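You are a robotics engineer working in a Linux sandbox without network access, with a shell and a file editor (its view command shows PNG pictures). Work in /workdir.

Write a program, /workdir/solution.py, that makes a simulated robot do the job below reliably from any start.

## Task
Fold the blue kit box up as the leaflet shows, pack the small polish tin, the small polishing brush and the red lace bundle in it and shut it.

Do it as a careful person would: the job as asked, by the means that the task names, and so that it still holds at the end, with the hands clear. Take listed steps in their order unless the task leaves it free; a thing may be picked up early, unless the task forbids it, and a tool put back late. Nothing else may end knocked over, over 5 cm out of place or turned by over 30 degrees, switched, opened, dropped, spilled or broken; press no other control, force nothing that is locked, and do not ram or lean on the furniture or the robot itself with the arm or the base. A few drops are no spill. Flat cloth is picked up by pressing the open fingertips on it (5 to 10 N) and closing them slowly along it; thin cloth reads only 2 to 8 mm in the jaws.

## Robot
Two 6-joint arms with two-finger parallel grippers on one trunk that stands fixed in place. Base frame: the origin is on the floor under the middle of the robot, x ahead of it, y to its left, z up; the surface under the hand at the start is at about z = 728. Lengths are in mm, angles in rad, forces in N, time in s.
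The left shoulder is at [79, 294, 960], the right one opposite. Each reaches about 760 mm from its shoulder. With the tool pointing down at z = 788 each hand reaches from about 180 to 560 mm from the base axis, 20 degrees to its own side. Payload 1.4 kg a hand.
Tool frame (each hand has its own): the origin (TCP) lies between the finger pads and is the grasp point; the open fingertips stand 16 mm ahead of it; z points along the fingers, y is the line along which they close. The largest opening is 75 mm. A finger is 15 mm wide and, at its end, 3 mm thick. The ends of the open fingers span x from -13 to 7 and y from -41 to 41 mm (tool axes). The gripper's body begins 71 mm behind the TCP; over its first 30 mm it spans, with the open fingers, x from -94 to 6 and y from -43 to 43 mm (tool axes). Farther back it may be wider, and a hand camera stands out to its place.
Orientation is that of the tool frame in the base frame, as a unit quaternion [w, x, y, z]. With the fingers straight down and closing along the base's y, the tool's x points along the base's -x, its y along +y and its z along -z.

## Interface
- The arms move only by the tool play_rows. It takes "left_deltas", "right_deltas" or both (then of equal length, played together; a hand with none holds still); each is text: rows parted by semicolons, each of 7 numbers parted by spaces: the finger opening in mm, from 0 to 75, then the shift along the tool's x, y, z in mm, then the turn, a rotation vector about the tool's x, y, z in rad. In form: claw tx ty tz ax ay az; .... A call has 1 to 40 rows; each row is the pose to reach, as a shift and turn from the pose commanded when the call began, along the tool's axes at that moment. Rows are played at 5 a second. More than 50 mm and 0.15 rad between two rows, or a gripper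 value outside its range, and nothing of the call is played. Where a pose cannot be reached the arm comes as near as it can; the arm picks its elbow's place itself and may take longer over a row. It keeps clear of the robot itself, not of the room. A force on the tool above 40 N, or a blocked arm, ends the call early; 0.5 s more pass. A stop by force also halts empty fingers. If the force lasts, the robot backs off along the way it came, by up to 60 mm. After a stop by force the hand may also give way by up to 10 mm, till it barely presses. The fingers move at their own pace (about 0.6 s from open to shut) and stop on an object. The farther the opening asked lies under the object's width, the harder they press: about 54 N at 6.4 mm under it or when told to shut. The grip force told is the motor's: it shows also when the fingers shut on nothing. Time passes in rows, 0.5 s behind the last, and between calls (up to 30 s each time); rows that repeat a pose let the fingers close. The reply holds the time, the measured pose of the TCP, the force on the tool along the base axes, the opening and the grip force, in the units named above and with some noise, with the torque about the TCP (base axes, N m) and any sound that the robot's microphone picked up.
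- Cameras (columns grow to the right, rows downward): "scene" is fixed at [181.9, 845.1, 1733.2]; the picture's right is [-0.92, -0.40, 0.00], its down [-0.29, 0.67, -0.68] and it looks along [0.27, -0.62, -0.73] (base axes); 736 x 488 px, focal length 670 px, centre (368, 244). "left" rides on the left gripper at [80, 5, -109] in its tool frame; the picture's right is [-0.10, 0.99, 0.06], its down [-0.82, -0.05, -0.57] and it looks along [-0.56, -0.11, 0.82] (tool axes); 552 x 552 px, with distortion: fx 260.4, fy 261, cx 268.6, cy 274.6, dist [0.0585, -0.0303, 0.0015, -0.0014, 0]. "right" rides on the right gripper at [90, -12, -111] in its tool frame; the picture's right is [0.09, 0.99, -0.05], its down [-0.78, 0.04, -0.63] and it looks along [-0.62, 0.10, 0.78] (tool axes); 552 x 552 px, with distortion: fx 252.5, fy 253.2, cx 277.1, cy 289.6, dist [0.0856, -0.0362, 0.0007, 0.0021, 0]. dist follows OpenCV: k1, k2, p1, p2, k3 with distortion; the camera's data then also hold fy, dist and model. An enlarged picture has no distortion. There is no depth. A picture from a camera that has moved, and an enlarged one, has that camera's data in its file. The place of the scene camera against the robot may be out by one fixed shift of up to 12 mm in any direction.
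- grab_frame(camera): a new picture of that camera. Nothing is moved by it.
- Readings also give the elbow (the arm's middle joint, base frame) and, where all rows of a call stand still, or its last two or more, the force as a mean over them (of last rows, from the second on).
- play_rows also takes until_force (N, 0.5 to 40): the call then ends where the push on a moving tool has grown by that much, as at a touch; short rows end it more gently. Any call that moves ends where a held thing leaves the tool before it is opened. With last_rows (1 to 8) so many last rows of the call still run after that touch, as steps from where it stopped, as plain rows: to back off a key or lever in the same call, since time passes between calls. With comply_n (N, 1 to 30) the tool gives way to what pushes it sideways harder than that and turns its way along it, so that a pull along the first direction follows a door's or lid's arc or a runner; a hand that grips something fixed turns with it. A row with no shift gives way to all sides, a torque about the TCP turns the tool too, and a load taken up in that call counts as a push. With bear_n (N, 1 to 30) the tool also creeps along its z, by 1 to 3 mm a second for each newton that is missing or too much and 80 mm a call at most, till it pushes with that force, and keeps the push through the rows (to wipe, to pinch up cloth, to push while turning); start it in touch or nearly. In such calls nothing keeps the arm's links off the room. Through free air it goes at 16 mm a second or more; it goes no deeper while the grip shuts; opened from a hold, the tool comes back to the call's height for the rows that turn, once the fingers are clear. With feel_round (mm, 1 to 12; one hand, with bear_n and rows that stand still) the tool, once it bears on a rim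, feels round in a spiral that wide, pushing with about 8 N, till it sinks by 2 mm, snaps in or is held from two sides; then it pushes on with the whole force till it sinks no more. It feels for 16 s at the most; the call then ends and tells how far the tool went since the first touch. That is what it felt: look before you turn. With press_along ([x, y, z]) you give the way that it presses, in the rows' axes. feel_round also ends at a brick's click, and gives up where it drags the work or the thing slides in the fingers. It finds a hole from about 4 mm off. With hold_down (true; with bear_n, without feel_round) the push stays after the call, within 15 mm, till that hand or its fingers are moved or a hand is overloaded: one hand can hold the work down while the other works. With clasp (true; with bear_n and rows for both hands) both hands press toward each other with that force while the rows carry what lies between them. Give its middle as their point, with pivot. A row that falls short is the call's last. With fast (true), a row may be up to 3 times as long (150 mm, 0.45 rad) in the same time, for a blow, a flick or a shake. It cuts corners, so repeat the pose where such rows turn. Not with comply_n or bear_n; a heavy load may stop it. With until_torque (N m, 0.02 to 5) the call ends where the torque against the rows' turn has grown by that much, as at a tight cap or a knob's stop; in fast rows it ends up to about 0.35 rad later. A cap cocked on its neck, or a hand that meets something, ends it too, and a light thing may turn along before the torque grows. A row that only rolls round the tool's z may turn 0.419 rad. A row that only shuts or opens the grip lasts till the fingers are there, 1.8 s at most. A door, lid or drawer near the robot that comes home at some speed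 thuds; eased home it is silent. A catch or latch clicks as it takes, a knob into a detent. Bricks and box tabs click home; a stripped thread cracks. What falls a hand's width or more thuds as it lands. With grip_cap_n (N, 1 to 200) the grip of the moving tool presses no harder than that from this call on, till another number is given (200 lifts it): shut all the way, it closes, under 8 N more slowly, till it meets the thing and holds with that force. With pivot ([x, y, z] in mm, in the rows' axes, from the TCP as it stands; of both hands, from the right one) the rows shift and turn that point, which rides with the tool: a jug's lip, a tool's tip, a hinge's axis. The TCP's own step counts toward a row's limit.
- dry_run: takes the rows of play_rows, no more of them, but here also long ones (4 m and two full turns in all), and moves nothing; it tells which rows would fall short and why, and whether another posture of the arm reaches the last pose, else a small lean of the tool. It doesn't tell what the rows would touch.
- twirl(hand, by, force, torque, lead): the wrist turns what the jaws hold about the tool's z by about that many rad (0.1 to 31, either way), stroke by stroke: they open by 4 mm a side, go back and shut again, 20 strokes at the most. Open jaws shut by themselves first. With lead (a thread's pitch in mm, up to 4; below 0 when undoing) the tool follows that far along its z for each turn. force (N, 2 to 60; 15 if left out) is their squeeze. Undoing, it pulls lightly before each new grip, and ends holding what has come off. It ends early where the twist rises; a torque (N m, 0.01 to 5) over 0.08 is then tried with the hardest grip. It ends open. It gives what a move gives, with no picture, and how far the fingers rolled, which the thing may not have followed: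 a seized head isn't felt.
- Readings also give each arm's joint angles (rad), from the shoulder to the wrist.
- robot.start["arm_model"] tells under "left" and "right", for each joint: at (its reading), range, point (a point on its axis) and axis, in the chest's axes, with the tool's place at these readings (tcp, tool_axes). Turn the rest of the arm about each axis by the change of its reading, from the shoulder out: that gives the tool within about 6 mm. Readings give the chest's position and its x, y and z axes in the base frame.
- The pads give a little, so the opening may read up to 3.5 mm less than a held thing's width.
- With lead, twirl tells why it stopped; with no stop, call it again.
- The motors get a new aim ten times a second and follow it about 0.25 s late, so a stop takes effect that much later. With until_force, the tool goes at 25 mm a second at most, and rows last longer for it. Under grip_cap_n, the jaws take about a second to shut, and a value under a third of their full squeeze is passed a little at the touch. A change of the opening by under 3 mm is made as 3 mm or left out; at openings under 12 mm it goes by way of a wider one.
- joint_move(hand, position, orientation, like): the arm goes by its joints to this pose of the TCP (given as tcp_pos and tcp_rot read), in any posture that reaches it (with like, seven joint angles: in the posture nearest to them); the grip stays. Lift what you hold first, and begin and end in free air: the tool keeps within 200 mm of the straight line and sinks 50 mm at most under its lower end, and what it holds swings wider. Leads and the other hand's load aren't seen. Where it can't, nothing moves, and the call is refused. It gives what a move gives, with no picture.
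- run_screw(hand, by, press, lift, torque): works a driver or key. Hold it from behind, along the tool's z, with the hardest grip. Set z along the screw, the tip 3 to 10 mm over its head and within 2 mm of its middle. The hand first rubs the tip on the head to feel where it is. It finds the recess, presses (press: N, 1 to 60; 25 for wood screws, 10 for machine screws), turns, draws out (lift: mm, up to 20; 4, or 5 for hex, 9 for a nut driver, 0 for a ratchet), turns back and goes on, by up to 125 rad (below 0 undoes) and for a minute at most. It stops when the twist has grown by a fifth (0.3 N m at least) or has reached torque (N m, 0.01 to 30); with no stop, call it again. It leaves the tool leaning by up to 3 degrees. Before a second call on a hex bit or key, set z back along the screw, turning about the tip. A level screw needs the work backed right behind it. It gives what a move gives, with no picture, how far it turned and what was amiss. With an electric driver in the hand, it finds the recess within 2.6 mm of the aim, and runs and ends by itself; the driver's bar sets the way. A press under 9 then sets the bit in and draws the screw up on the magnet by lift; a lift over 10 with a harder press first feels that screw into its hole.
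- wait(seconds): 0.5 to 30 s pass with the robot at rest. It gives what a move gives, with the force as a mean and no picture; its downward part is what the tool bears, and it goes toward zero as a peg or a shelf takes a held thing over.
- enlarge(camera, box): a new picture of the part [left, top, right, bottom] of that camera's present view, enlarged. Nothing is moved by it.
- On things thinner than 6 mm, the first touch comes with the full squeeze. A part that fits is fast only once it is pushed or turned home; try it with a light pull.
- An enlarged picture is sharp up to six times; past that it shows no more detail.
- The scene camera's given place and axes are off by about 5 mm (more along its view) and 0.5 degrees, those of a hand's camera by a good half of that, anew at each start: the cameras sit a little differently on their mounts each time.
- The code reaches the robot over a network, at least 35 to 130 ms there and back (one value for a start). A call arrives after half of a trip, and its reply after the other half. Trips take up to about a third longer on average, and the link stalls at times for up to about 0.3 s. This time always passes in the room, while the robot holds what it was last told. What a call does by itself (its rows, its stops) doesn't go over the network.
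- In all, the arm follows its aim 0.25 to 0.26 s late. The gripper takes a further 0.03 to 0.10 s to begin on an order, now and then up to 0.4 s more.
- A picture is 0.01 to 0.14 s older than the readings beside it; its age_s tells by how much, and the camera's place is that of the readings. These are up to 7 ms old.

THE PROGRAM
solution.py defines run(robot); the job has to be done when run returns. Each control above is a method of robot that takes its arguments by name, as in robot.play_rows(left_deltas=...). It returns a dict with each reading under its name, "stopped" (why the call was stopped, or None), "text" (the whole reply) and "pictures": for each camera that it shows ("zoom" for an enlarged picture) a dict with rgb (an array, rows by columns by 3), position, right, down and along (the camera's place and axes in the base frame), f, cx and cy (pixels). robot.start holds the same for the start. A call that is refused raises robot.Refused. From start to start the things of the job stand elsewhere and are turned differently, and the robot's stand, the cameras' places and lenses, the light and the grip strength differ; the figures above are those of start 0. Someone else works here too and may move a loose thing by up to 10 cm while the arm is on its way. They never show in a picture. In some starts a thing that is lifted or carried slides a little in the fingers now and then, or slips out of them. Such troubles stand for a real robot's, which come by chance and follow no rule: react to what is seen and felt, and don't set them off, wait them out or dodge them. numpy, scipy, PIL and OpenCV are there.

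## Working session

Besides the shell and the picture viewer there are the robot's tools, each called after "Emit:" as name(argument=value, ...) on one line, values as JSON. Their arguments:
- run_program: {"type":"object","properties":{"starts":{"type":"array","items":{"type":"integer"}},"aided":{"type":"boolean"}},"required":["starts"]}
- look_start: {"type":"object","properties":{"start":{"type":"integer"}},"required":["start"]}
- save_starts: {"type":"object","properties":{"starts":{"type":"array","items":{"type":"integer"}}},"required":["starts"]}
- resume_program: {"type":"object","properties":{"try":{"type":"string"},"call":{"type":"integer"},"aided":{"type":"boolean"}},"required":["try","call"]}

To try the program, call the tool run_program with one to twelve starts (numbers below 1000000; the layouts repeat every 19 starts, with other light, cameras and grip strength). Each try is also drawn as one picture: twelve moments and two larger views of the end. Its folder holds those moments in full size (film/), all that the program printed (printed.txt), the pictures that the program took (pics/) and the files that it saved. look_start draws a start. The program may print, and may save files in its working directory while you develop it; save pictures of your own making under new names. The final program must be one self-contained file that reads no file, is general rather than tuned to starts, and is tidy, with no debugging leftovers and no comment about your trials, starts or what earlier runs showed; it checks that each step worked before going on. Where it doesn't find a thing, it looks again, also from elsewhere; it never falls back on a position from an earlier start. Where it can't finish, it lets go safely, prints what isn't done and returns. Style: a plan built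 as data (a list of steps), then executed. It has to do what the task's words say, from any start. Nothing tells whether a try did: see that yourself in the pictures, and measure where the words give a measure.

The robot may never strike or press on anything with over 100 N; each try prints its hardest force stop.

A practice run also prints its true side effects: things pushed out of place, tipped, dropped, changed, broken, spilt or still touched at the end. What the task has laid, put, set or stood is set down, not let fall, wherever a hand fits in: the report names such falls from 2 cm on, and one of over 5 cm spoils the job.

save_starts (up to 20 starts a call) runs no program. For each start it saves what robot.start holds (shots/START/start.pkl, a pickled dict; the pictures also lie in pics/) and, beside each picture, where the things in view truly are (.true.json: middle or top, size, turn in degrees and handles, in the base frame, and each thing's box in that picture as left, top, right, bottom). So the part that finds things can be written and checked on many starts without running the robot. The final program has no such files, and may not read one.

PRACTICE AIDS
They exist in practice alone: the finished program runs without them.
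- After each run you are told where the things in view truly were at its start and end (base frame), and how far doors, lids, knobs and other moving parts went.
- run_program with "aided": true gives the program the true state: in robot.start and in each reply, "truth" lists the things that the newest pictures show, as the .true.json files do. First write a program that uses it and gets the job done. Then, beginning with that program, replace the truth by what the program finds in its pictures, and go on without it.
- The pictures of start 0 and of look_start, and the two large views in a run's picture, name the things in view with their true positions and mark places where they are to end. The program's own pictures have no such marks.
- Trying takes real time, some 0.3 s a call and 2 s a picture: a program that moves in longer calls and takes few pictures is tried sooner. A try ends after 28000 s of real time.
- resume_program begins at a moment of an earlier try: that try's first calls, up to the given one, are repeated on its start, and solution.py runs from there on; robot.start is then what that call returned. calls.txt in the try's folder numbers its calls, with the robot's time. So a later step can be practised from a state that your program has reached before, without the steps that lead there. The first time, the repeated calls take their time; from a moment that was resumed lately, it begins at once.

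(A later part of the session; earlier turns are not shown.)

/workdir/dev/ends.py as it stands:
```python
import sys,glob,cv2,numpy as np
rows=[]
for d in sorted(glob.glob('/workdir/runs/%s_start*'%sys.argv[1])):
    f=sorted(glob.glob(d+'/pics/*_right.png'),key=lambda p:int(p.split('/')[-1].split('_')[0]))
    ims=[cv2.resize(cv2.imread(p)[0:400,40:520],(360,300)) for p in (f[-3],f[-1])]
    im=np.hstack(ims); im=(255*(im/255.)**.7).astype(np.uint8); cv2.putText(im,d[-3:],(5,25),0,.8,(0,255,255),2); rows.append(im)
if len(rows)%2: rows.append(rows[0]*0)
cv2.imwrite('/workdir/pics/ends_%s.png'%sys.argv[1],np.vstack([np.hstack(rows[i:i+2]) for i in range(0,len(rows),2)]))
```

Emit:
run_program(starts=[340,341,342,343,344,345,346,347])

```text
start 340: the program ran to its end; ended at 1224 s after 536 calls; force stops 0; side effects: none; picture: runs/101_start340/film.png
truly, at the start (base frame, mm): blue kit box middle [291.0, 3.0, 740.0], turned -94.0 degrees; small polish tin middle [392.0, 216.0, 748.0], turned -102.0 degrees; blue kit box inside top [293.0, 3.0, 742.0], turned -94.0 degrees; small polishing brush middle [533.0, 199.0, 750.0], turned 52.0 degrees; red lace bundle middle [316.0, -231.0, 748.0], turned 26.0 degrees; blue kit box right side middle [283.0, -116.0, 740.0], turned to 0.0 degrees (shut 90.0, open 0.0); blue kit box right back ear middle [372.0, -121.0, 740.0], turned to 0.0 degrees (shut 90.0, open 0.0); blue kit box back wall middle [380.0, -3.0, 740.0], turned to -0.0 degrees (shut 90.0, open 0.0); blue kit box right front ear middle [192.0, -110.0, 740.0], turned to -0.0 degrees (shut 90.0, open 0.0); blue kit box left back ear middle [387.0, 116.0, 740.0], turned to 0.0 degrees (shut 90.0, open 0.0); blue kit box right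 lid wing middle [460.0, -117.0, 740.0], turned to 0.0 degrees (shut 90.0, open 0.0); blue kit box left side middle [299.0, 122.0, 740.0], turned to 0.0 degrees (shut 90.0, open 0.0); blue kit box front wall middle [202.0, 9.0, 740.0], turned to -0.0 degrees (shut 90.0, open 0.0); blue kit box left lid wing middle [474.0, 100.0, 740.0], turned to 0.0 degrees (shut 90.0, open 0.0); blue kit box lid middle [464.0, -8.0, 740.0], turned to -0.0 degrees (shut 90.0, open 0.0); blue kit box wall top middle [176.0, 11.0, 740.0], turned to -0.0 degrees (shut 90.0, open 0.0)
truly, at the end (base frame, mm): blue kit box middle [370.0, 7.0, 740.0], turned -90.0 degrees; blue kit box inside top [372.0, 7.0, 742.0], turned -90.0 degrees; shaped foam pad middle [334.0, -423.0, 744.0], turned -38.0 degrees; blue kit box left side middle [370.0, 104.0, 763.0], turned to 89.6 degrees (shut 90.0, open 0.0); blue kit box left lid wing middle [375.0, 98.0, 767.0], turned to 92.2 degrees (shut 90.0, open 0.0); blue kit box right side middle [370.0, -90.0, 763.0], turned to 89.7 degrees (shut 90.0, open 0.0); blue kit box left front ear middle [307.0, 75.0, 763.0], turned to 89.6 degrees (shut 90.0, open 0.0); blue kit box right lid wing middle [375.0, -83.0, 767.0], turned to 97.4 degrees (shut 90.0, open 0.0); blue kit box right front ear middle [307.0, -61.0, 763.0], turned to 89.6 degrees (shut 90.0, open 0.0); small white sole middle [420.0, -566.0, 744.0], turned -14.0 degrees; red lock pin middle [251.0, -618.0, 748.0], turned -72.0 degrees; blue kit box wall top middle [307.0, 7.0, 785.0], turned to 88.7 degrees (shut 90.0, open 0.0); blue kit box lid middle [377.0, 7.0, 784.0], turned to 94.0 degrees (shut 90.0, open 0.0); blue kit box lid flap middle [315.0, 7.0, 764.0], turned to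 85.6 degrees (shut 90.0, open 0.0); blue kit box front wall middle [303.0, 7.0, 763.0], turned to 89.3 degrees (shut 90.0, open 0.0); blue kit box back wall middle [438.0, 7.0, 763.0], turned to 87.3 degrees (shut 90.0, open 0.0)
truly, parts that move: blue kit box right side turns from 90 (shut) to 0 (open) degrees: 0 at the start, 0 to 147.1 on the way, 89.7 at the end; blue kit box right back ear turns from 90 (shut) to 0 (open) degrees: 0 at the start, -29.9 to 157.9 on the way, 89.4 at the end; blue kit box back wall turns from 90 (shut) to 0 (open) degrees: -0 at the start, -0.2 to 90.6 on the way, 87.3 at the end; blue kit box right front ear turns from 90 (shut) to 0 (open) degrees: -0 at the start, -29.9 to 152.1 on the way, 89.6 at the end; blue kit box left back ear turns from 90 (shut) to 0 (open) degrees: 0 at the start, -26.8 to 157.4 on the way, 89.4 at the end; blue kit box right lid wing turns from 90 (shut) to 0 (open) degrees: 0 at the start, 0 to 169.2 on the way, 97.4 at the end; blue kit box left side turns from 90 (shut) to 0 (open) degrees: 0 at the start, 0 to 145.7 on the way, 89.6 at the end; blue kit box front wall turns from 90 (shut) to 0 (open) degrees: -0 at the start, -0 to 90.7 on the way, 89.3 at the end
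The box is folded, packed and shut.

start 341: the program ran to its end; ended at 1398 s after 580 calls; force stops 0; side effects: none; picture: runs/101_start341/film.png
truly, at the start (base frame, mm): blue kit box middle [406.0, 29.0, 732.0], turned 74.0 degrees; small polish tin middle [579.0, 231.0, 740.0], turned 83.0 degrees; blue kit box inside top [404.0, 30.0, 734.0], turned 74.0 degrees; small polishing brush middle [676.0, 299.0, 742.0], turned 105.0 degrees; red lace bundle middle [459.0, -193.0, 740.0], turned -171.0 degrees; blue kit box left back ear middle [288.0, -60.0, 732.0], turned to 0.0 degrees (shut 90.0, open 0.0); blue kit box left side middle [373.0, -85.0, 732.0], turned to 0.0 degrees (shut 90.0, open 0.0); blue kit box left lid wing middle [207.0, -26.0, 732.0], turned to 0.0 degrees (shut 90.0, open 0.0); blue kit box back wall middle [320.0, 54.0, 732.0], turned to 0.0 degrees (shut 90.0, open 0.0); blue kit box left front ear middle [461.0, -111.0, 732.0], turned to 0.0 degrees (shut 90.0, open 0.0); blue kit box lid middle [239.0, 77.0, 732.0], turned to -0.0 degrees (shut 90.0, open 0.0); blue kit box front wall middle [492.0, 4.0, 732.0], turned to 0.0 degrees (shut 90.0, open 0.0); blue kit box wall top middle [516.0, -3.0, 732.0], turned to 0.0 degrees (shut 90.0, open 0.0); blue kit box inner wall middle [541.0, -10.0, 732.0], turned to 0.0 degrees (shut 90.0, open 0.0); blue kit box lid flap middle [163.0, 100.0, 732.0], turned to -0.0 degrees (shut 90.0, open 0.0); blue kit box right back ear middle [354.0, 168.0, 732.0], turned to 0.0 degrees (shut 90.0, open 0.0)
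truly, at the end (base frame, mm): blue kit box middle [394.0, 5.0, 732.0], turned -90.0 degrees; blue kit box inside top [396.0, 5.0, 734.0], turned -90.0 degrees; red lock pin middle [284.0, -416.0, 740.0], turned -132.0 degrees; shaped foam pad middle [434.0, -298.0, 736.0], turned 3.0 degrees; small white sole middle [435.0, -421.0, 736.0], turned -5.0 degrees; blue kit box left side middle [394.0, 102.0, 755.0], turned to 89.5 degrees (shut 90.0, open 0.0); blue kit box left lid wing middle [399.0, 94.0, 759.0], turned to 100.2 degrees (shut 90.0, open 0.0); blue kit box left front ear middle [331.0, 73.0, 755.0], turned to 89.6 degrees (shut 90.0, open 0.0); cross beam middle [326.0, -585.0, 746.0], turned -57.0 degrees; blue kit box right side middle [394.0, -92.0, 755.0], turned to 89.6 degrees (shut 90.0, open 0.0); blue kit box right lid wing middle [398.0, -86.0, 759.0], turned to 93.3 degrees (shut 90.0, open 0.0); blue kit box wall top middle [330.0, 5.0, 777.0], turned to 87.1 degrees (shut 90.0, open 0.0); blue kit box front wall middle [327.0, 5.0, 755.0], turned to 89.3 degrees (shut 90.0, open 0.0); blue kit box inner wall middle [334.0, 5.0, 755.0], turned to 91.9 degrees (shut 90.0, open 0.0); blue kit box lid flap middle [339.0, 5.0, 756.0], turned to 85.5 degrees (shut 90.0, open 0.0); blue kit box lid middle [401.0, 5.0, 776.0], turned to 94.1 degrees (shut 90.0, open 0.0)
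truly, parts that move: blue kit box left back ear turns from 90 (shut) to 0 (open) degrees: 0 at the start, -27.9 to 156.5 on the way, 89.4 at the end; blue kit box left side turns from 90 (shut) to 0 (open) degrees: 0 at the start, 0 to 146.4 on the way, 89.5 at the end; blue kit box left lid wing turns from 90 (shut) to 0 (open) degrees: 0 at the start, 0 to 172 on the way, 100.2 at the end; blue kit box back wall turns from 90 (shut) to 0 (open) degrees: 0 at the start, -0.4 to 90.6 on the way, 87.3 at the end; blue kit box left front ear turns from 90 (shut) to 0 (open) degrees: 0 at the start, -27.9 to 152.9 on the way, 89.6 at the end; blue kit box lid turns from 90 (shut) to 0 (open) degrees: -0 at the start, -1.4 to 94.1 on the way, 94.1 at the end; blue kit box front wall turns from 90 (shut) to 0 (open) degrees: 0 at the start, 0 to 90.7 on the way, 89.3 at the end; blue kit box wall top turns from 90 (shut) to 0 (open) degrees: 0 at the start, 0 to 97.9 on the way, 87.1 at the end
The box is folded, packed and shut.

start 342: the program ran to its end; ended at 1294 s after 527 calls; force stops 0; side effects: none; picture: runs/101_start342/film.png
truly, at the start (base frame, mm): blue kit box middle [490.0, 49.0, 730.0], turned -58.0 degrees; small polish tin middle [587.0, 336.0, 738.0], turned 116.0 degrees; blue kit box inside top [491.0, 50.0, 731.0], turned -58.0 degrees; small polishing brush middle [352.0, -152.0, 739.0], turned -122.0 degrees; red lace bundle middle [429.0, 255.0, 737.0], turned 124.0 degrees; blue kit box inner wall middle [371.0, -26.0, 730.0], turned to 0.0 degrees (shut 90.0, open 0.0); blue kit box wall top middle [393.0, -12.0, 730.0], turned to -0.0 degrees (shut 90.0, open 0.0); blue kit box front wall middle [414.0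, 2.0, 730.0], turned to -0.0 degrees (shut 90.0, open 0.0); blue kit box right front ear middle [476.0, -100.0, 730.0], turned to -0.0 degrees (shut 90.0, open 0.0); blue kit box left front ear middle [348.0, 101.0, 730.0], turned to -0.0 degrees (shut 90.0, open 0.0); blue kit box right side middle [554.0, -51.0, 730.0], turned to 0.0 degrees (shut 90.0, open 0.0); blue kit box left side middle [426.0, 150.0, 730.0], turned to 0.0 degrees (shut 90.0, open 0.0); shaped foam pad middle [496.0, -303.0, 733.0], turned -23.0 degrees; blue kit box back wall middle [565.0, 97.0, 730.0], turned to -0.0 degrees (shut 90.0, open 0.0); blue kit box right back ear middle [628.0, -3.0, 730.0], turned to 0.0 degrees (shut 90.0, open 0.0); blue kit box left back ear middle [501.0, 197.0, 730.0], turned to 0.0 degrees (shut 90.0, open 0.0)
truly, at the end (base frame, mm): blue kit box middle [392.0, 1.0, 730.0], turned -91.0 degrees; blue kit box inside top [393.0, 1.0, 731.0], turned -91.0 degrees; red lock pin middle [288.0, -543.0, 737.0], turned -100.0 degrees; shaped foam pad middle [496.0, -303.0, 733.0], turned -23.0 degrees; small white sole middle [484.0, -453.0, 733.0], turned 1.0 degrees; blue kit box left side middle [393.0, 97.0, 752.0], turned to 89.6 degrees (shut 90.0, open 0.0); blue kit box left lid wing middle [397.0, 90.0, 756.0], turned to 99.3 degrees (shut 90.0, open 0.0); blue kit box left front ear middle [329.0, 70.0, 752.0], turned to 89.6 degrees (shut 90.0, open 0.0); blue kit box right side middle [390.0, -96.0, 752.0], turned to 89.6 degrees (shut 90.0, open 0.0); blue kit box right lid wing middle [395.0, -89.0, 756.0], turned to 98.0 degrees (shut 90.0, open 0.0); blue kit box wall top middle [328.0, 2.0, 775.0], turned to 89.1 degrees (shut 90.0, open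 0.0); blue kit box front wall middle [325.0, 2.0, 752.0], turned to 89.3 degrees (shut 90.0, open 0.0); blue kit box lid flap middle [336.0, 1.0, 752.0], turned to 84.9 degrees (shut 90.0, open 0.0); cross beam middle [344.0, -652.0, 744.0], turned -96.0 degrees; blue kit box lid middle [399.0, 1.0, 772.0], turned to 94.7 degrees (shut 90.0, open 0.0); blue kit box back wall middle [459.0, 0.0, 752.0], turned to 87.4 degrees (shut 90.0, open 0.0)
truly, parts that move: blue kit box inner wall turns from 90 (shut) to 0 (open) degrees: 0 at the start, 0 to 108.5 on the way, 90 at the end; blue kit box wall top turns from 90 (shut) to 0 (open) degrees: -0 at the start, -0 to 97.8 on the way, 89.1 at the end; blue kit box front wall turns from 90 (shut) to 0 (open) degrees: -0 at the start, -0 to 90.7 on the way, 89.3 at the end; blue kit box right front ear turns from 90 (shut) to 0 (open) degrees: -0 at the start, -27.9 to 152.2 on the way, 89.6 at the end; blue kit box left front ear turns from 90 (shut) to 0 (open) degrees: -0 at the start, -27.9 to 152.9 on the way, 89.6 at the end; blue kit box right side turns from 90 (shut) to 0 (open) degrees: 0 at the start, 0 to 146.5 on the way, 89.6 at the end; blue kit box left side turns from 90 (shut) to 0 (open) degrees: 0 at the start, 0 to 146.5 on the way, 89.6 at the end; blue kit box back wall turns from 90 (shut) to 0 (open) degrees: -0 at the start, -0.2 to 90.6 on the way, 87.4 at the end
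The box is folded, packed and shut.

start 343: the program ran to its end; ended at 1218 s after 540 calls; force stops 0; side effects: none; picture: runs/101_start343/film.png
truly, at the start (base frame, mm): blue kit box middle [324.0, 42.0, 725.0], turned -97.0 degrees; small polish tin middle [360.0, 237.0, 733.0], turned -152.0 degrees; blue kit box inside top [326.0, 41.0, 726.0], turned -97.0 degrees; small polishing brush middle [595.0, 180.0, 734.0], turned -62.0 degrees; red lace bundle middle [331.0, -351.0, 732.0], turned 87.0 degrees; blue kit box right side middle [310.0, -77.0, 725.0], turned to 0.0 degrees (shut 90.0, open 0.0); blue kit box right back ear middle [398.0, -87.0, 725.0], turned to 0.0 degrees (shut 90.0, open 0.0); blue kit box right front ear middle [219.0, -66.0, 725.0], turned to -0.0 degrees (shut 90.0, open 0.0); blue kit box left side middle [338.0, 160.0, 725.0], turned to 0.0 degrees (shut 90.0, open 0.0); blue kit box left front ear middle [246.0, 170.0, 725.0], turned to -0.0 degrees (shut 90.0, open 0.0); blue kit box front wall middle [235.0, 52.0, 725.0], turned to -0.0 degrees (shut 90.0, open 0.0); blue kit box right lid wing middle [486.0, -87.0, 725.0], turned to 0.0 degrees (shut 90.0, open 0.0); blue kit box back wall middle [413.0, 31.0, 725.0], turned to -0.0 degrees (shut 90.0, open 0.0); blue kit box left back ear middle [426.0, 150.0, 725.0], turned to 0.0 degrees (shut 90.0, open 0.0); blue kit box wall top middle [210.0, 55.0, 725.0], turned to -0.0 degrees (shut 90.0, open 0.0); blue kit box inner wall middle [184.0, 58.0, 725.0], turned to -0.0 degrees (shut 90.0, open 0.0)
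truly, at the end (base frame, mm): blue kit box middle [360.0, 13.0, 725.0], turned -89.0 degrees; blue kit box inside top [362.0, 13.0, 726.0], turned -89.0 degrees; shaped foam pad middle [258.0, -422.0, 728.0], turned -41.0 degrees; blue kit box left side middle [358.0, 109.0, 747.0], turned to 89.4 degrees (shut 90.0, open 0.0); blue kit box left lid wing middle [363.0, 103.0, 752.0], turned to 97.2 degrees (shut 90.0, open 0.0); small white sole middle [287.0, -551.0, 728.0], turned -14.0 degrees; blue kit box right side middle [362.0, -84.0, 747.0], turned to 89.8 degrees (shut 90.0, open 0.0); blue kit box left front ear middle [295.0, 79.0, 747.0], turned to 89.6 degrees (shut 90.0, open 0.0); blue kit box right lid wing middle [366.0, -78.0, 752.0], turned to 94.5 degrees (shut 90.0, open 0.0); blue kit box right front ear middle [298.0, -57.0, 747.0], turned to 89.6 degrees (shut 90.0, open 0.0); blue kit box wall top middle [297.0, 11.0, 770.0], turned to 88.0 degrees (shut 90.0, open 0.0); blue kit box lid middle [367.0, 13.0, 769.0], turned to 93.3 degrees (shut 90.0, open 0.0); blue kit box lid flap middle [305.0, 11.0, 750.0], turned to 86.2 degrees (shut 90.0, open 0.0); blue kit box front wall middle [293.0, 11.0, 747.0], turned to 89.3 degrees (shut 90.0, open 0.0); blue kit box back wall middle [428.0, 14.0, 747.0], turned to 87.2 degrees (shut 90.0, open 0.0)
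truly, parts that move: blue kit box right side turns from 90 (shut) to 0 (open) degrees: 0 at the start, 0 to 147.7 on the way, 89.8 at the end; blue kit box right back ear turns from 90 (shut) to 0 (open) degrees: 0 at the start, -32.2 to 157.9 on the way, 89.4 at the end; blue kit box right front ear turns from 90 (shut) to 0 (open) degrees: -0 at the start, -32.2 to 154.3 on the way, 89.6 at the end; blue kit box left side turns from 90 (shut) to 0 (open) degrees: 0 at the start, 0 to 146.7 on the way, 89.4 at the end; blue kit box left front ear turns from 90 (shut) to 0 (open) degrees: -0 at the start, -28.1 to 153.2 on the way, 89.6 at the end; blue kit box front wall turns from 90 (shut) to 0 (open) degrees: -0 at the start, -0 to 90.7 on the way, 89.3 at the end; blue kit box right lid wing turns from 90 (shut) to 0 (open) degrees: 0 at the start, 0 to 163.7 on the way, 94.5 at the end; blue kit box back wall turns from 90 (shut) to 0 (open) degrees: -0 at the start, -0.3 to 90.6 on the way, 87.2 at the end
set the polishing brush out of the way: the polishing brush is not between the fingers
The box is folded, packed and shut.

start 344: the program ran to its end; ended at 1231 s after 516 calls; force stops 0; side effects: none; picture: runs/101_start344/film.png
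truly, at the start (base frame, mm): blue kit box middle [401.0, -146.0, 736.0], turned -111.0 degrees; small polish tin middle [619.0, -14.0, 744.0], turned 15.0 degrees; blue kit box inside top [403.0, -146.0, 737.0], turned -111.0 degrees; small polishing brush middle [365.0, -393.0, 745.0], turned -65.0 degrees; red lace bundle middle [469.0, 147.0, 743.0], turned 63.0 degrees; blue kit box right side middle [358.0, -257.0, 736.0], turned to 0.0 degrees (shut 90.0, open 0.0); blue kit box right back ear middle [441.0, -288.0, 736.0], turned to 0.0 degrees (shut 90.0, open 0.0); blue kit box left front ear middle [359.0, -1.0, 736.0], turned to -0.0 degrees (shut 90.0, open 0.0); blue kit box right front ear middle [273.0, -223.0, 736.0], turned to -0.0 degrees (shut 90.0, open 0.0); blue kit box inner wall middle [270.0, -95.0, 736.0], turned to -0.0 degrees (shut 90.0, open 0.0); blue kit box wall top middle [294.0, -104.0, 736.0], turned to -0.0 degrees (shut 90.0, open 0.0); blue kit box front wall middle [318.0, -113.0, 736.0], turned to -0.0 degrees (shut 90.0, open 0.0); blue kit box right lid wing middle [526.0, -310.0, 736.0], turned to 0.0 degrees (shut 90.0, open 0.0); blue kit box back wall middle [485.0, -178.0, 736.0], turned to -0.0 degrees (shut 90.0, open 0.0); blue kit box left side middle [444.0, -34.0, 736.0], turned to 0.0 degrees (shut 90.0, open 0.0); shaped foam pad middle [386.0, -492.0, 739.0], turned 10.0 degrees
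truly, at the end (base frame, mm): blue kit box middle [388.0, 16.0, 736.0], turned -90.0 degrees; blue kit box inside top [389.0, 16.0, 737.0], turned -90.0 degrees; shaped foam pad middle [386.0, -492.0, 739.0], turned 10.0 degrees; blue kit box left side middle [388.0, 113.0, 758.0], turned to 89.2 degrees (shut 90.0, open 0.0); blue kit box left lid wing middle [393.0, 107.0, 763.0], turned to 96.2 degrees (shut 90.0, open 0.0); blue kit box left front ear middle [325.0, 85.0, 759.0], turned to 89.6 degrees (shut 90.0, open 0.0); blue kit box right side middle [387.0, -80.0, 758.0], turned to 89.9 degrees (shut 90.0, open 0.0); blue kit box right lid wing middle [391.0, -73.0, 764.0], turned to 99.6 degrees (shut 90.0, open 0.0); blue kit box wall top middle [324.0, 17.0, 781.0], turned to 88.3 degrees (shut 90.0, open 0.0); red lock pin middle [227.0, -616.0, 743.0], turned -97.0 degrees; blue kit box lid flap middle [332.0, 17.0, 761.0], turned to 86.4 degrees (shut 90.0, open 0.0); blue kit box front wall middle [321.0, 17.0, 758.0], turned to 89.3 degrees (shut 90.0, open 0.0); blue kit box lid middle [395.0, 16.0, 780.0], turned to 93.1 degrees (shut 90.0, open 0.0); small white sole middle [389.0, -646.0, 739.0], turned -19.0 degrees; blue kit box back wall middle [455.0, 16.0, 758.0], turned to 87.3 degrees (shut 90.0, open 0.0)
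truly, parts that move: blue kit box right side turns from 90 (shut) to 0 (open) degrees: 0 at the start, 0 to 144.9 on the way, 89.9 at the end; blue kit box right back ear turns from 90 (shut) to 0 (open) degrees: 0 at the start, -24.5 to 155.8 on the way, 89.4 at the end; blue kit box left front ear turns from 90 (shut) to 0 (open) degrees: -0 at the start, -25.7 to 150.8 on the way, 89.6 at the end; blue kit box right front ear turns from 90 (shut) to 0 (open) degrees: -0 at the start, -24.5 to 152.3 on the way, 89.6 at the end; blue kit box inner wall turns from 90 (shut) to 0 (open) degrees: -0 at the start, -0 to 108.9 on the way, 90.8 at the end; blue kit box wall top turns from 90 (shut) to 0 (open) degrees: -0 at the start, -0 to 98.6 on the way, 88.3 at the end; blue kit box front wall turns from 90 (shut) to 0 (open) degrees: -0 at the start, -0 to 90.9 on the way, 89.3 at the end; blue kit box right lid wing turns from 90 (shut) to 0 (open) degrees: 0 at the start, 0 to 172 on the way, 99.6 at the end
The box is folded, packed and shut.

start 345: the program ran to its end; ended at 1456 s after 656 calls; force stops 0; side effects: none; picture: runs/101_start345/film.png
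truly, at the start (base frame, mm): blue kit box middle [260.0, 155.0, 724.0], turned -75.0 degrees; small polish tin middle [292.0, 358.0, 732.0], turned -107.0 degrees; blue kit box inside top [262.0, 156.0, 725.0], turned -75.0 degrees; small polishing brush middle [301.0, -183.0, 733.0], turned -64.0 degrees; red lace bundle middle [550.0, 427.0, 731.0], turned -175.0 degrees; blue kit box right side middle [292.0, 41.0, 724.0], turned to 0.0 degrees (shut 90.0, open 0.0); blue kit box right front ear middle [203.0, 16.0, 724.0], turned to -0.0 degrees (shut 90.0, open 0.0); blue kit box left back ear middle [314.0, 294.0, 724.0], turned to 0.0 degrees (shut 90.0, open 0.0); blue kit box left side middle [229.0, 270.0, 724.0], turned to 0.0 degrees (shut 90.0, open 0.0); blue kit box right back ear middle [377.0, 64.0, 724.0], turned to 0.0 degrees (shut 90.0, open 0.0); blue kit box left lid wing middle [401.0, 307.0, 724.0], turned to 0.0 degrees (shut 90.0, open 0.0); blue kit box front wall middle [174.0, 132.0, 724.0], turned to -0.0 degrees (shut 90.0, open 0.0); blue kit box wall top middle [149.0, 125.0, 724.0], turned to -0.0 degrees (shut 90.0, open 0.0); blue kit box back wall middle [346.0, 179.0, 724.0], turned to -0.0 degrees (shut 90.0, open 0.0); blue kit box inner wall middle [125.0, 118.0, 724.0], turned to -0.0 degrees (shut 90.0, open 0.0); blue kit box left front ear middle [140.0, 246.0, 724.0], turned to -0.0 degrees (shut 90.0, open 0.0)
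truly, at the end (base frame, mm): blue kit box middle [340.0, 14.0, 724.0], turned -86.0 degrees; blue kit box inside top [342.0, 14.0, 725.0], turned -86.0 degrees; red lock pin middle [255.0, -380.0, 731.0], turned -101.0 degrees; shaped foam pad middle [397.0, -260.0, 727.0], turned 13.0 degrees; small white sole middle [420.0, -374.0, 727.0], turned -10.0 degrees; blue kit box left side middle [332.0, 111.0, 746.0], turned to 89.6 degrees (shut 90.0, open 0.0); blue kit box left lid wing middle [337.0, 105.0, 752.0], turned to 96.3 degrees (shut 90.0, open 0.0); blue kit box right side middle [347.0, -82.0, 746.0], turned to 89.8 degrees (shut 90.0, open 0.0); blue kit box right lid wing middle [351.0, -76.0, 752.0], turned to 94.0 degrees (shut 90.0, open 0.0); blue kit box left front ear middle [271.0, 77.0, 747.0], turned to 89.6 degrees (shut 90.0, open 0.0); blue kit box right front ear middle [282.0, -58.0, 746.0], turned to 89.6 degrees (shut 90.0, open 0.0); cross beam middle [331.0, -592.0, 738.0], turned -85.0 degrees; blue kit box lid middle [347.0, 15.0, 769.0], turned to 92.9 degrees (shut 90.0, open 0.0); blue kit box wall top middle [276.0, 9.0, 769.0], turned to 88.7 degrees (shut 90.0, open 0.0); blue kit box lid flap middle [285.0, 10.0, 750.0], turned to 86.6 degrees (shut 90.0, open 0.0); blue kit box front wall middle [273.0, 9.0, 746.0], turned to 89.3 degrees (shut 90.0, open 0.0)
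truly, parts that move: blue kit box right side turns from 90 (shut) to 0 (open) degrees: 0 at the start, 0 to 146.5 on the way, 89.8 at the end; blue kit box right front ear turns from 90 (shut) to 0 (open) degrees: -0 at the start, -27.9 to 150.4 on the way, 89.6 at the end; blue kit box left back ear turns from 90 (shut) to 0 (open) degrees: 0 at the start, -29.1 to 158.5 on the way, 89.4 at the end; blue kit box left side turns from 90 (shut) to 0 (open) degrees: 0 at the start, 0 to 146.9 on the way, 89.6 at the end; blue kit box right back ear turns from 90 (shut) to 0 (open) degrees: 0 at the start, -27.9 to 155.1 on the way, 89.4 at the end; blue kit box left lid wing turns from 90 (shut) to 0 (open) degrees: 0 at the start, 0 to 167.4 on the way, 96.3 at the end; blue kit box front wall turns from 90 (shut) to 0 (open) degrees: -0 at the start, -0 to 90.7 on the way, 89.3 at the end; blue kit box wall top turns from 90 (shut) to 0 (open) degrees: -0 at the start, -0 to 97.9 on the way, 88.7 at the end
set the polishing brush out of the way: the polishing brush is not between the fingers
The box is folded, packed and shut.

start 346: the program ran to its end; ended at 1268 s after 548 calls; force stops 0; side effects: none; picture: runs/101_start346/film.png
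truly, at the start (base frame, mm): blue kit box middle [452.0, -37.0, 729.0], turned -163.0 degrees; small polish tin middle [384.0, 229.0, 737.0], turned -152.0 degrees; blue kit box inside top [453.0, -39.0, 731.0], turned -163.0 degrees; small polishing brush middle [500.0, 252.0, 739.0], turned 15.0 degrees; red lace bundle middle [278.0, -240.0, 737.0], turned 34.0 degrees; blue kit box right side middle [338.0, -71.0, 729.0], turned to 0.0 degrees (shut 90.0, open 0.0); blue kit box right back ear middle [364.0, -156.0, 729.0], turned to 0.0 degrees (shut 90.0, open 0.0); blue kit box right front ear middle [312.0, 17.0, 729.0], turned to -0.0 degrees (shut 90.0, open 0.0); blue kit box inner wall middle [412.0, 98.0, 729.0], turned to 0.0 degrees (shut 90.0, open 0.0); blue kit box right lid wing middle [398.0, -237.0, 729.0], turned to 0.0 degrees (shut 90.0, open 0.0); blue kit box back wall middle [478.0, -123.0, 729.0], turned to -0.0 degrees (shut 90.0, open 0.0); blue kit box wall top middle [419.0, 73.0, 729.0], turned to -0.0 degrees (shut 90.0, open 0.0); blue kit box front wall middle [427.0, 48.0, 729.0], turned to -0.0 degrees (shut 90.0, open 0.0); blue kit box lid middle [502.0, -203.0, 729.0], turned to -0.0 degrees (shut 90.0, open 0.0); shaped foam pad middle [382.0, -323.0, 733.0], turned -44.0 degrees; blue kit box left front ear middle [540.0, 85.0, 729.0], turned to -0.0 degrees (shut 90.0, open 0.0)
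truly, at the end (base frame, mm): blue kit box middle [392.0, 14.0, 729.0], turned -87.0 degrees; blue kit box inside top [394.0, 15.0, 731.0], turned -87.0 degrees; shaped foam pad middle [382.0, -323.0, 733.0], turned -44.0 degrees; small white sole middle [429.0, -489.0, 733.0], turned 21.0 degrees; red lock pin middle [260.0, -527.0, 737.0], turned -98.0 degrees; blue kit box left side middle [388.0, 111.0, 752.0], turned to 89.6 degrees (shut 90.0, open 0.0); blue kit box left lid wing middle [393.0, 104.0, 755.0], turned to 100.2 degrees (shut 90.0, open 0.0); blue kit box left front ear middle [326.0, 80.0, 752.0], turned to 89.6 degrees (shut 90.0, open 0.0); blue kit box right side middle [397.0, -82.0, 752.0], turned to 90.2 degrees (shut 90.0, open 0.0); blue kit box right lid wing middle [401.0, -75.0, 755.0], turned to 96.5 degrees (shut 90.0, open 0.0); blue kit box wall top middle [329.0, 12.0, 775.0], turned to 88.2 degrees (shut 90.0, open 0.0); blue kit box lid middle [399.0, 15.0, 772.0], turned to 94.8 degrees (shut 90.0, open 0.0); blue kit box front wall middle [326.0, 12.0, 752.0], turned to 89.3 degrees (shut 90.0, open 0.0); blue kit box lid flap middle [337.0, 12.0, 751.0], turned to 84.9 degrees (shut 90.0, open 0.0); blue kit box back wall middle [460.0, 17.0, 752.0], turned to 87.7 degrees (shut 90.0, open 0.0); cross beam middle [298.0, -718.0, 743.0], turned -68.0 degrees
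truly, parts that move: blue kit box right side turns from 90 (shut) to 0 (open) degrees: 0 at the start, 0 to 144.6 on the way, 90.2 at the end; blue kit box right back ear turns from 90 (shut) to 0 (open) degrees: 0 at the start, -23.8 to 157.7 on the way, 90 at the end; blue kit box right front ear turns from 90 (shut) to 0 (open) degrees: -0 at the start, -23.9 to 153.6 on the way, 89.6 at the end; blue kit box inner wall turns from 90 (shut) to 0 (open) degrees: 0 at the start, 0 to 110.7 on the way, 90.9 at the end; blue kit box right lid wing turns from 90 (shut) to 0 (open) degrees: 0 at the start, 0 to 167 on the way, 96.5 at the end; blue kit box back wall turns from 90 (shut) to 0 (open) degrees: -0 at the start, -0.1 to 90.6 on the way, 87.7 at the end; blue kit box wall top turns from 90 (shut) to 0 (open) degrees: -0 at the start, -0 to 98.6 on the way, 88.2 at the end; blue kit box front wall turns from 90 (shut) to 0 (open) degrees: -0 at the start, -0 to 90.7 on the way, 89.3 at the end
The box is folded, packed and shut.

start 347: the program ran to its end; ended at 1231 s after 510 calls; force stops 0; side effects: none; picture: runs/101_start347/film.png
truly, at the start (base frame, mm): blue kit box middle [482.0, 107.0, 730.0], turned -16.0 degrees; small polish tin middle [363.0, 406.0, 738.0], turned -130.0 degrees; blue kit box inside top [483.0, 108.0, 731.0], turned -16.0 degrees; small polishing brush middle [459.0, 476.0, 739.0], turned 10.0 degrees; red lace bundle middle [356.0, -140.0, 737.0], turned -4.0 degrees; blue kit box left front ear middle [343.0, 50.0, 730.0], turned to -0.0 degrees (shut 90.0, open 0.0); blue kit box inner wall middle [444.0, -29.0, 730.0], turned to 0.0 degrees (shut 90.0, open 0.0); blue kit box wall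 top middle [451.0, -4.0, 730.0], turned to -0.0 degrees (shut 90.0, open 0.0); blue kit box left side middle [367.0, 139.0, 730.0], turned to 0.0 degrees (shut 90.0, open 0.0); blue kit box left back ear middle [391.0, 224.0, 730.0], turned to 0.0 degrees (shut 90.0, open 0.0); blue kit box front wall middle [458.0, 21.0, 730.0], turned to -0.0 degrees (shut 90.0, open 0.0); blue kit box left lid wing middle [424.0, 305.0, 730.0], turned to 0.0 degrees (shut 90.0, open 0.0); shaped foam pad middle [473.0, -217.0, 733.0], turned 21.0 degrees; blue kit box back wall middle [506.0, 193.0, 730.0], turned to -0.0 degrees (shut 90.0, open 0.0); blue kit box lid middle [528.0, 274.0, 730.0], turned to -0.0 degrees (shut 90.0, open 0.0); blue kit box right front ear middle [572.0, -14.0, 730.0], turned to -0.0 degrees (shut 90.0, open 0.0)
truly, at the end (base frame, mm): blue kit box middle [388.0, 12.0, 730.0], turned -89.0 degrees; red lock pin middle [392.0, -337.0, 737.0], turned -120.0 degrees; shaped foam pad middle [473.0, -217.0, 733.0], turned 21.0 degrees; blue kit box left side middle [386.0, 109.0, 752.0], turned to 89.4 degrees (shut 90.0, open 0.0); blue kit box left lid wing middle [390.0, 102.0, 758.0], turned to 96.1 degrees (shut 90.0, open 0.0); blue kit box left front ear middle [323.0, 79.0, 752.0], turned to 89.6 degrees (shut 90.0, open 0.0); blue kit box right side middle [391.0, -85.0, 752.0], turned to 89.7 degrees (shut 90.0, open 0.0); small white sole middle [555.0, -326.0, 733.0], turned 29.0 degrees; blue kit box right lid wing middle [395.0, -78.0, 758.0], turned to 96.6 degrees (shut 90.0, open 0.0); cross beam middle [390.0, -585.0, 744.0], turned -71.0 degrees; blue kit box wall top middle [325.0, 10.0, 775.0], turned to 89.0 degrees (shut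 90.0, open 0.0); blue kit box lid flap middle [333.0, 11.0, 756.0], turned to 86.6 degrees (shut 90.0, open 0.0); blue kit box lid middle [395.0, 12.0, 775.0], turned to 92.9 degrees (shut 90.0, open 0.0); blue kit box front wall middle [321.0, 10.0, 752.0], turned to 89.3 degrees (shut 90.0, open 0.0); blue kit box back wall middle [456.0, 14.0, 752.0], turned to 87.2 degrees (shut 90.0, open 0.0)
truly, parts that move: blue kit box left front ear turns from 90 (shut) to 0 (open) degrees: -0 at the start, -26.8 to 150.1 on the way, 89.6 at the end; blue kit box inner wall turns from 90 (shut) to 0 (open) degrees: 0 at the start, 0 to 108.4 on the way, 90.1 at the end; blue kit box wall top turns from 90 (shut) to 0 (open) degrees: -0 at the start, -0 to 98.6 on the way, 89 at the end; blue kit box left side turns from 90 (shut) to 0 (open) degrees: 0 at the start, 0 to 145.7 on the way, 89.4 at the end; blue kit box left back ear turns from 90 (shut) to 0 (open) degrees: 0 at the start, -26.7 to 155.9 on the way, 89.3 at the end; blue kit box front wall turns from 90 (shut) to 0 (open) degrees: -0 at the start, -0 to 90.7 on the way, 89.3 at the end; blue kit box left lid wing turns from 90 (shut) to 0 (open) degrees: 0 at the start, 0 to 166.6 on the way, 96.1 at the end; blue kit box back wall turns from 90 (shut) to 0 (open) degrees: -0 at the start, -0.3 to 90.6 on the way, 87.2 at the end
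The box is folded, packed and shut.
```

```bash
cd /workdir && cmp solution.py bak/h/solution_final.py && echo same && python3 dev/ends.py 101; ls -la pics/ends_101.png; wc -l solution.py; grep -nE "open\(|imread|imwrite|pickle|np\.load|np\.save|truth" solution.py
```

```text
same
-rw-r--r-- 1 agent agent 2335401 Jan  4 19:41 pics/ends_101.png
2111 solution.py
```

View /workdir/pics/ends_101.png

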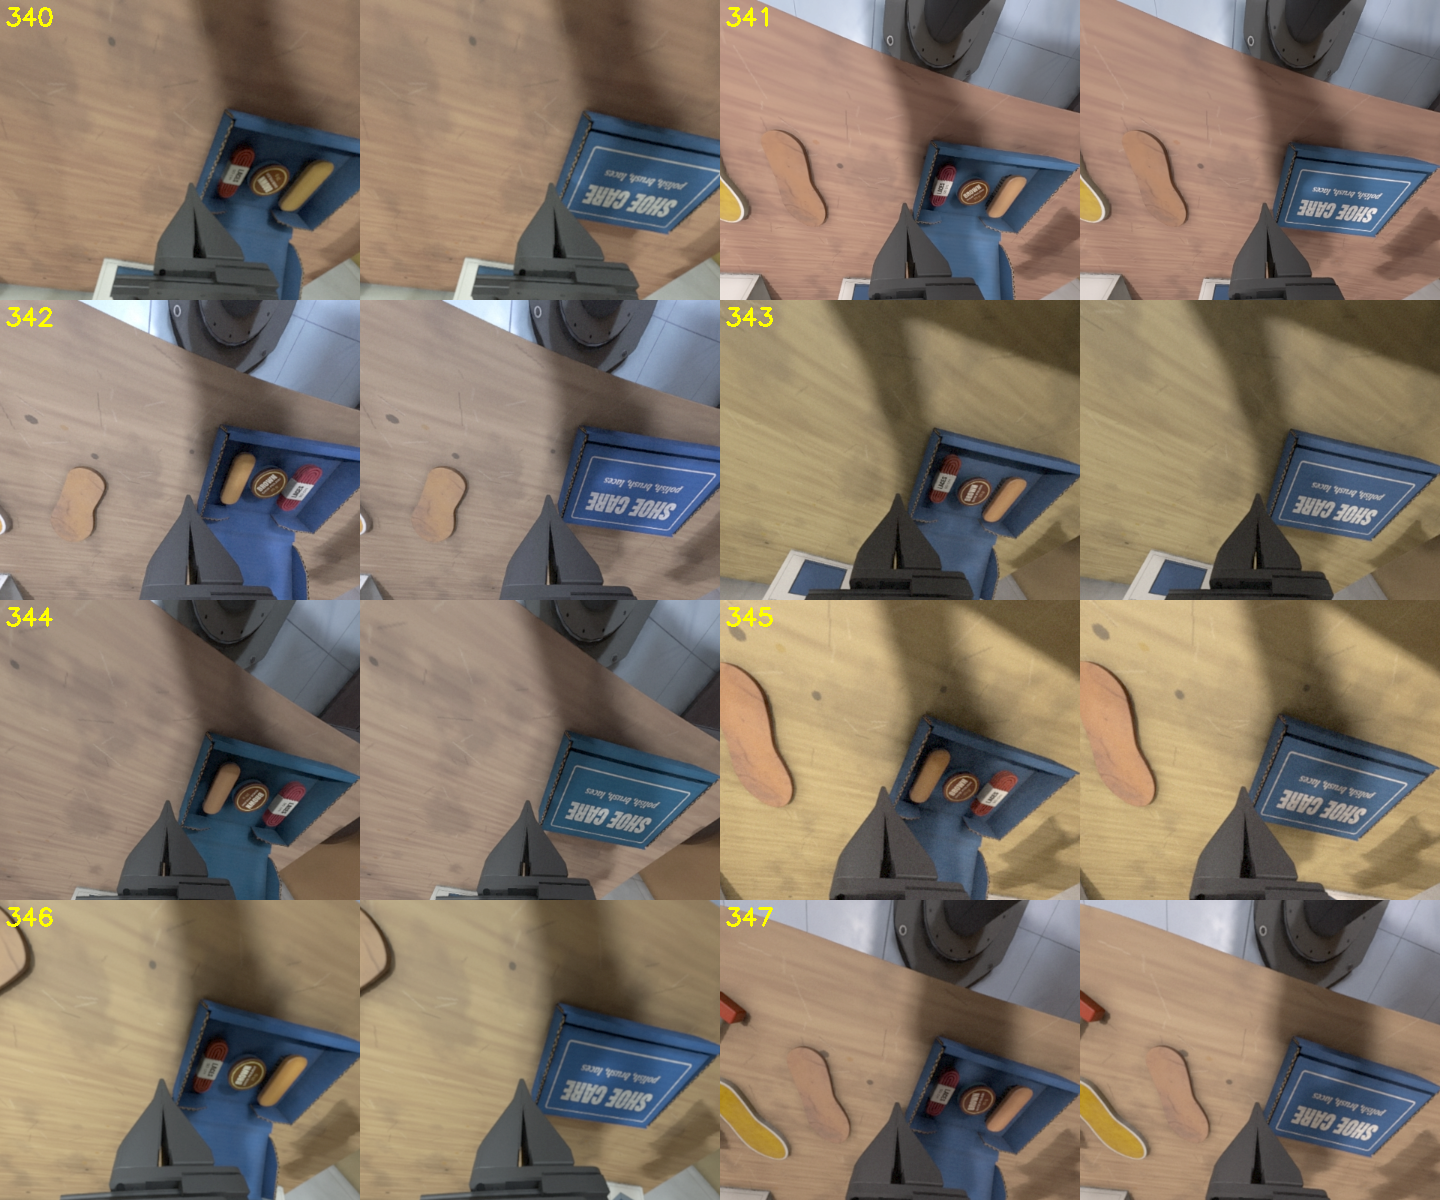

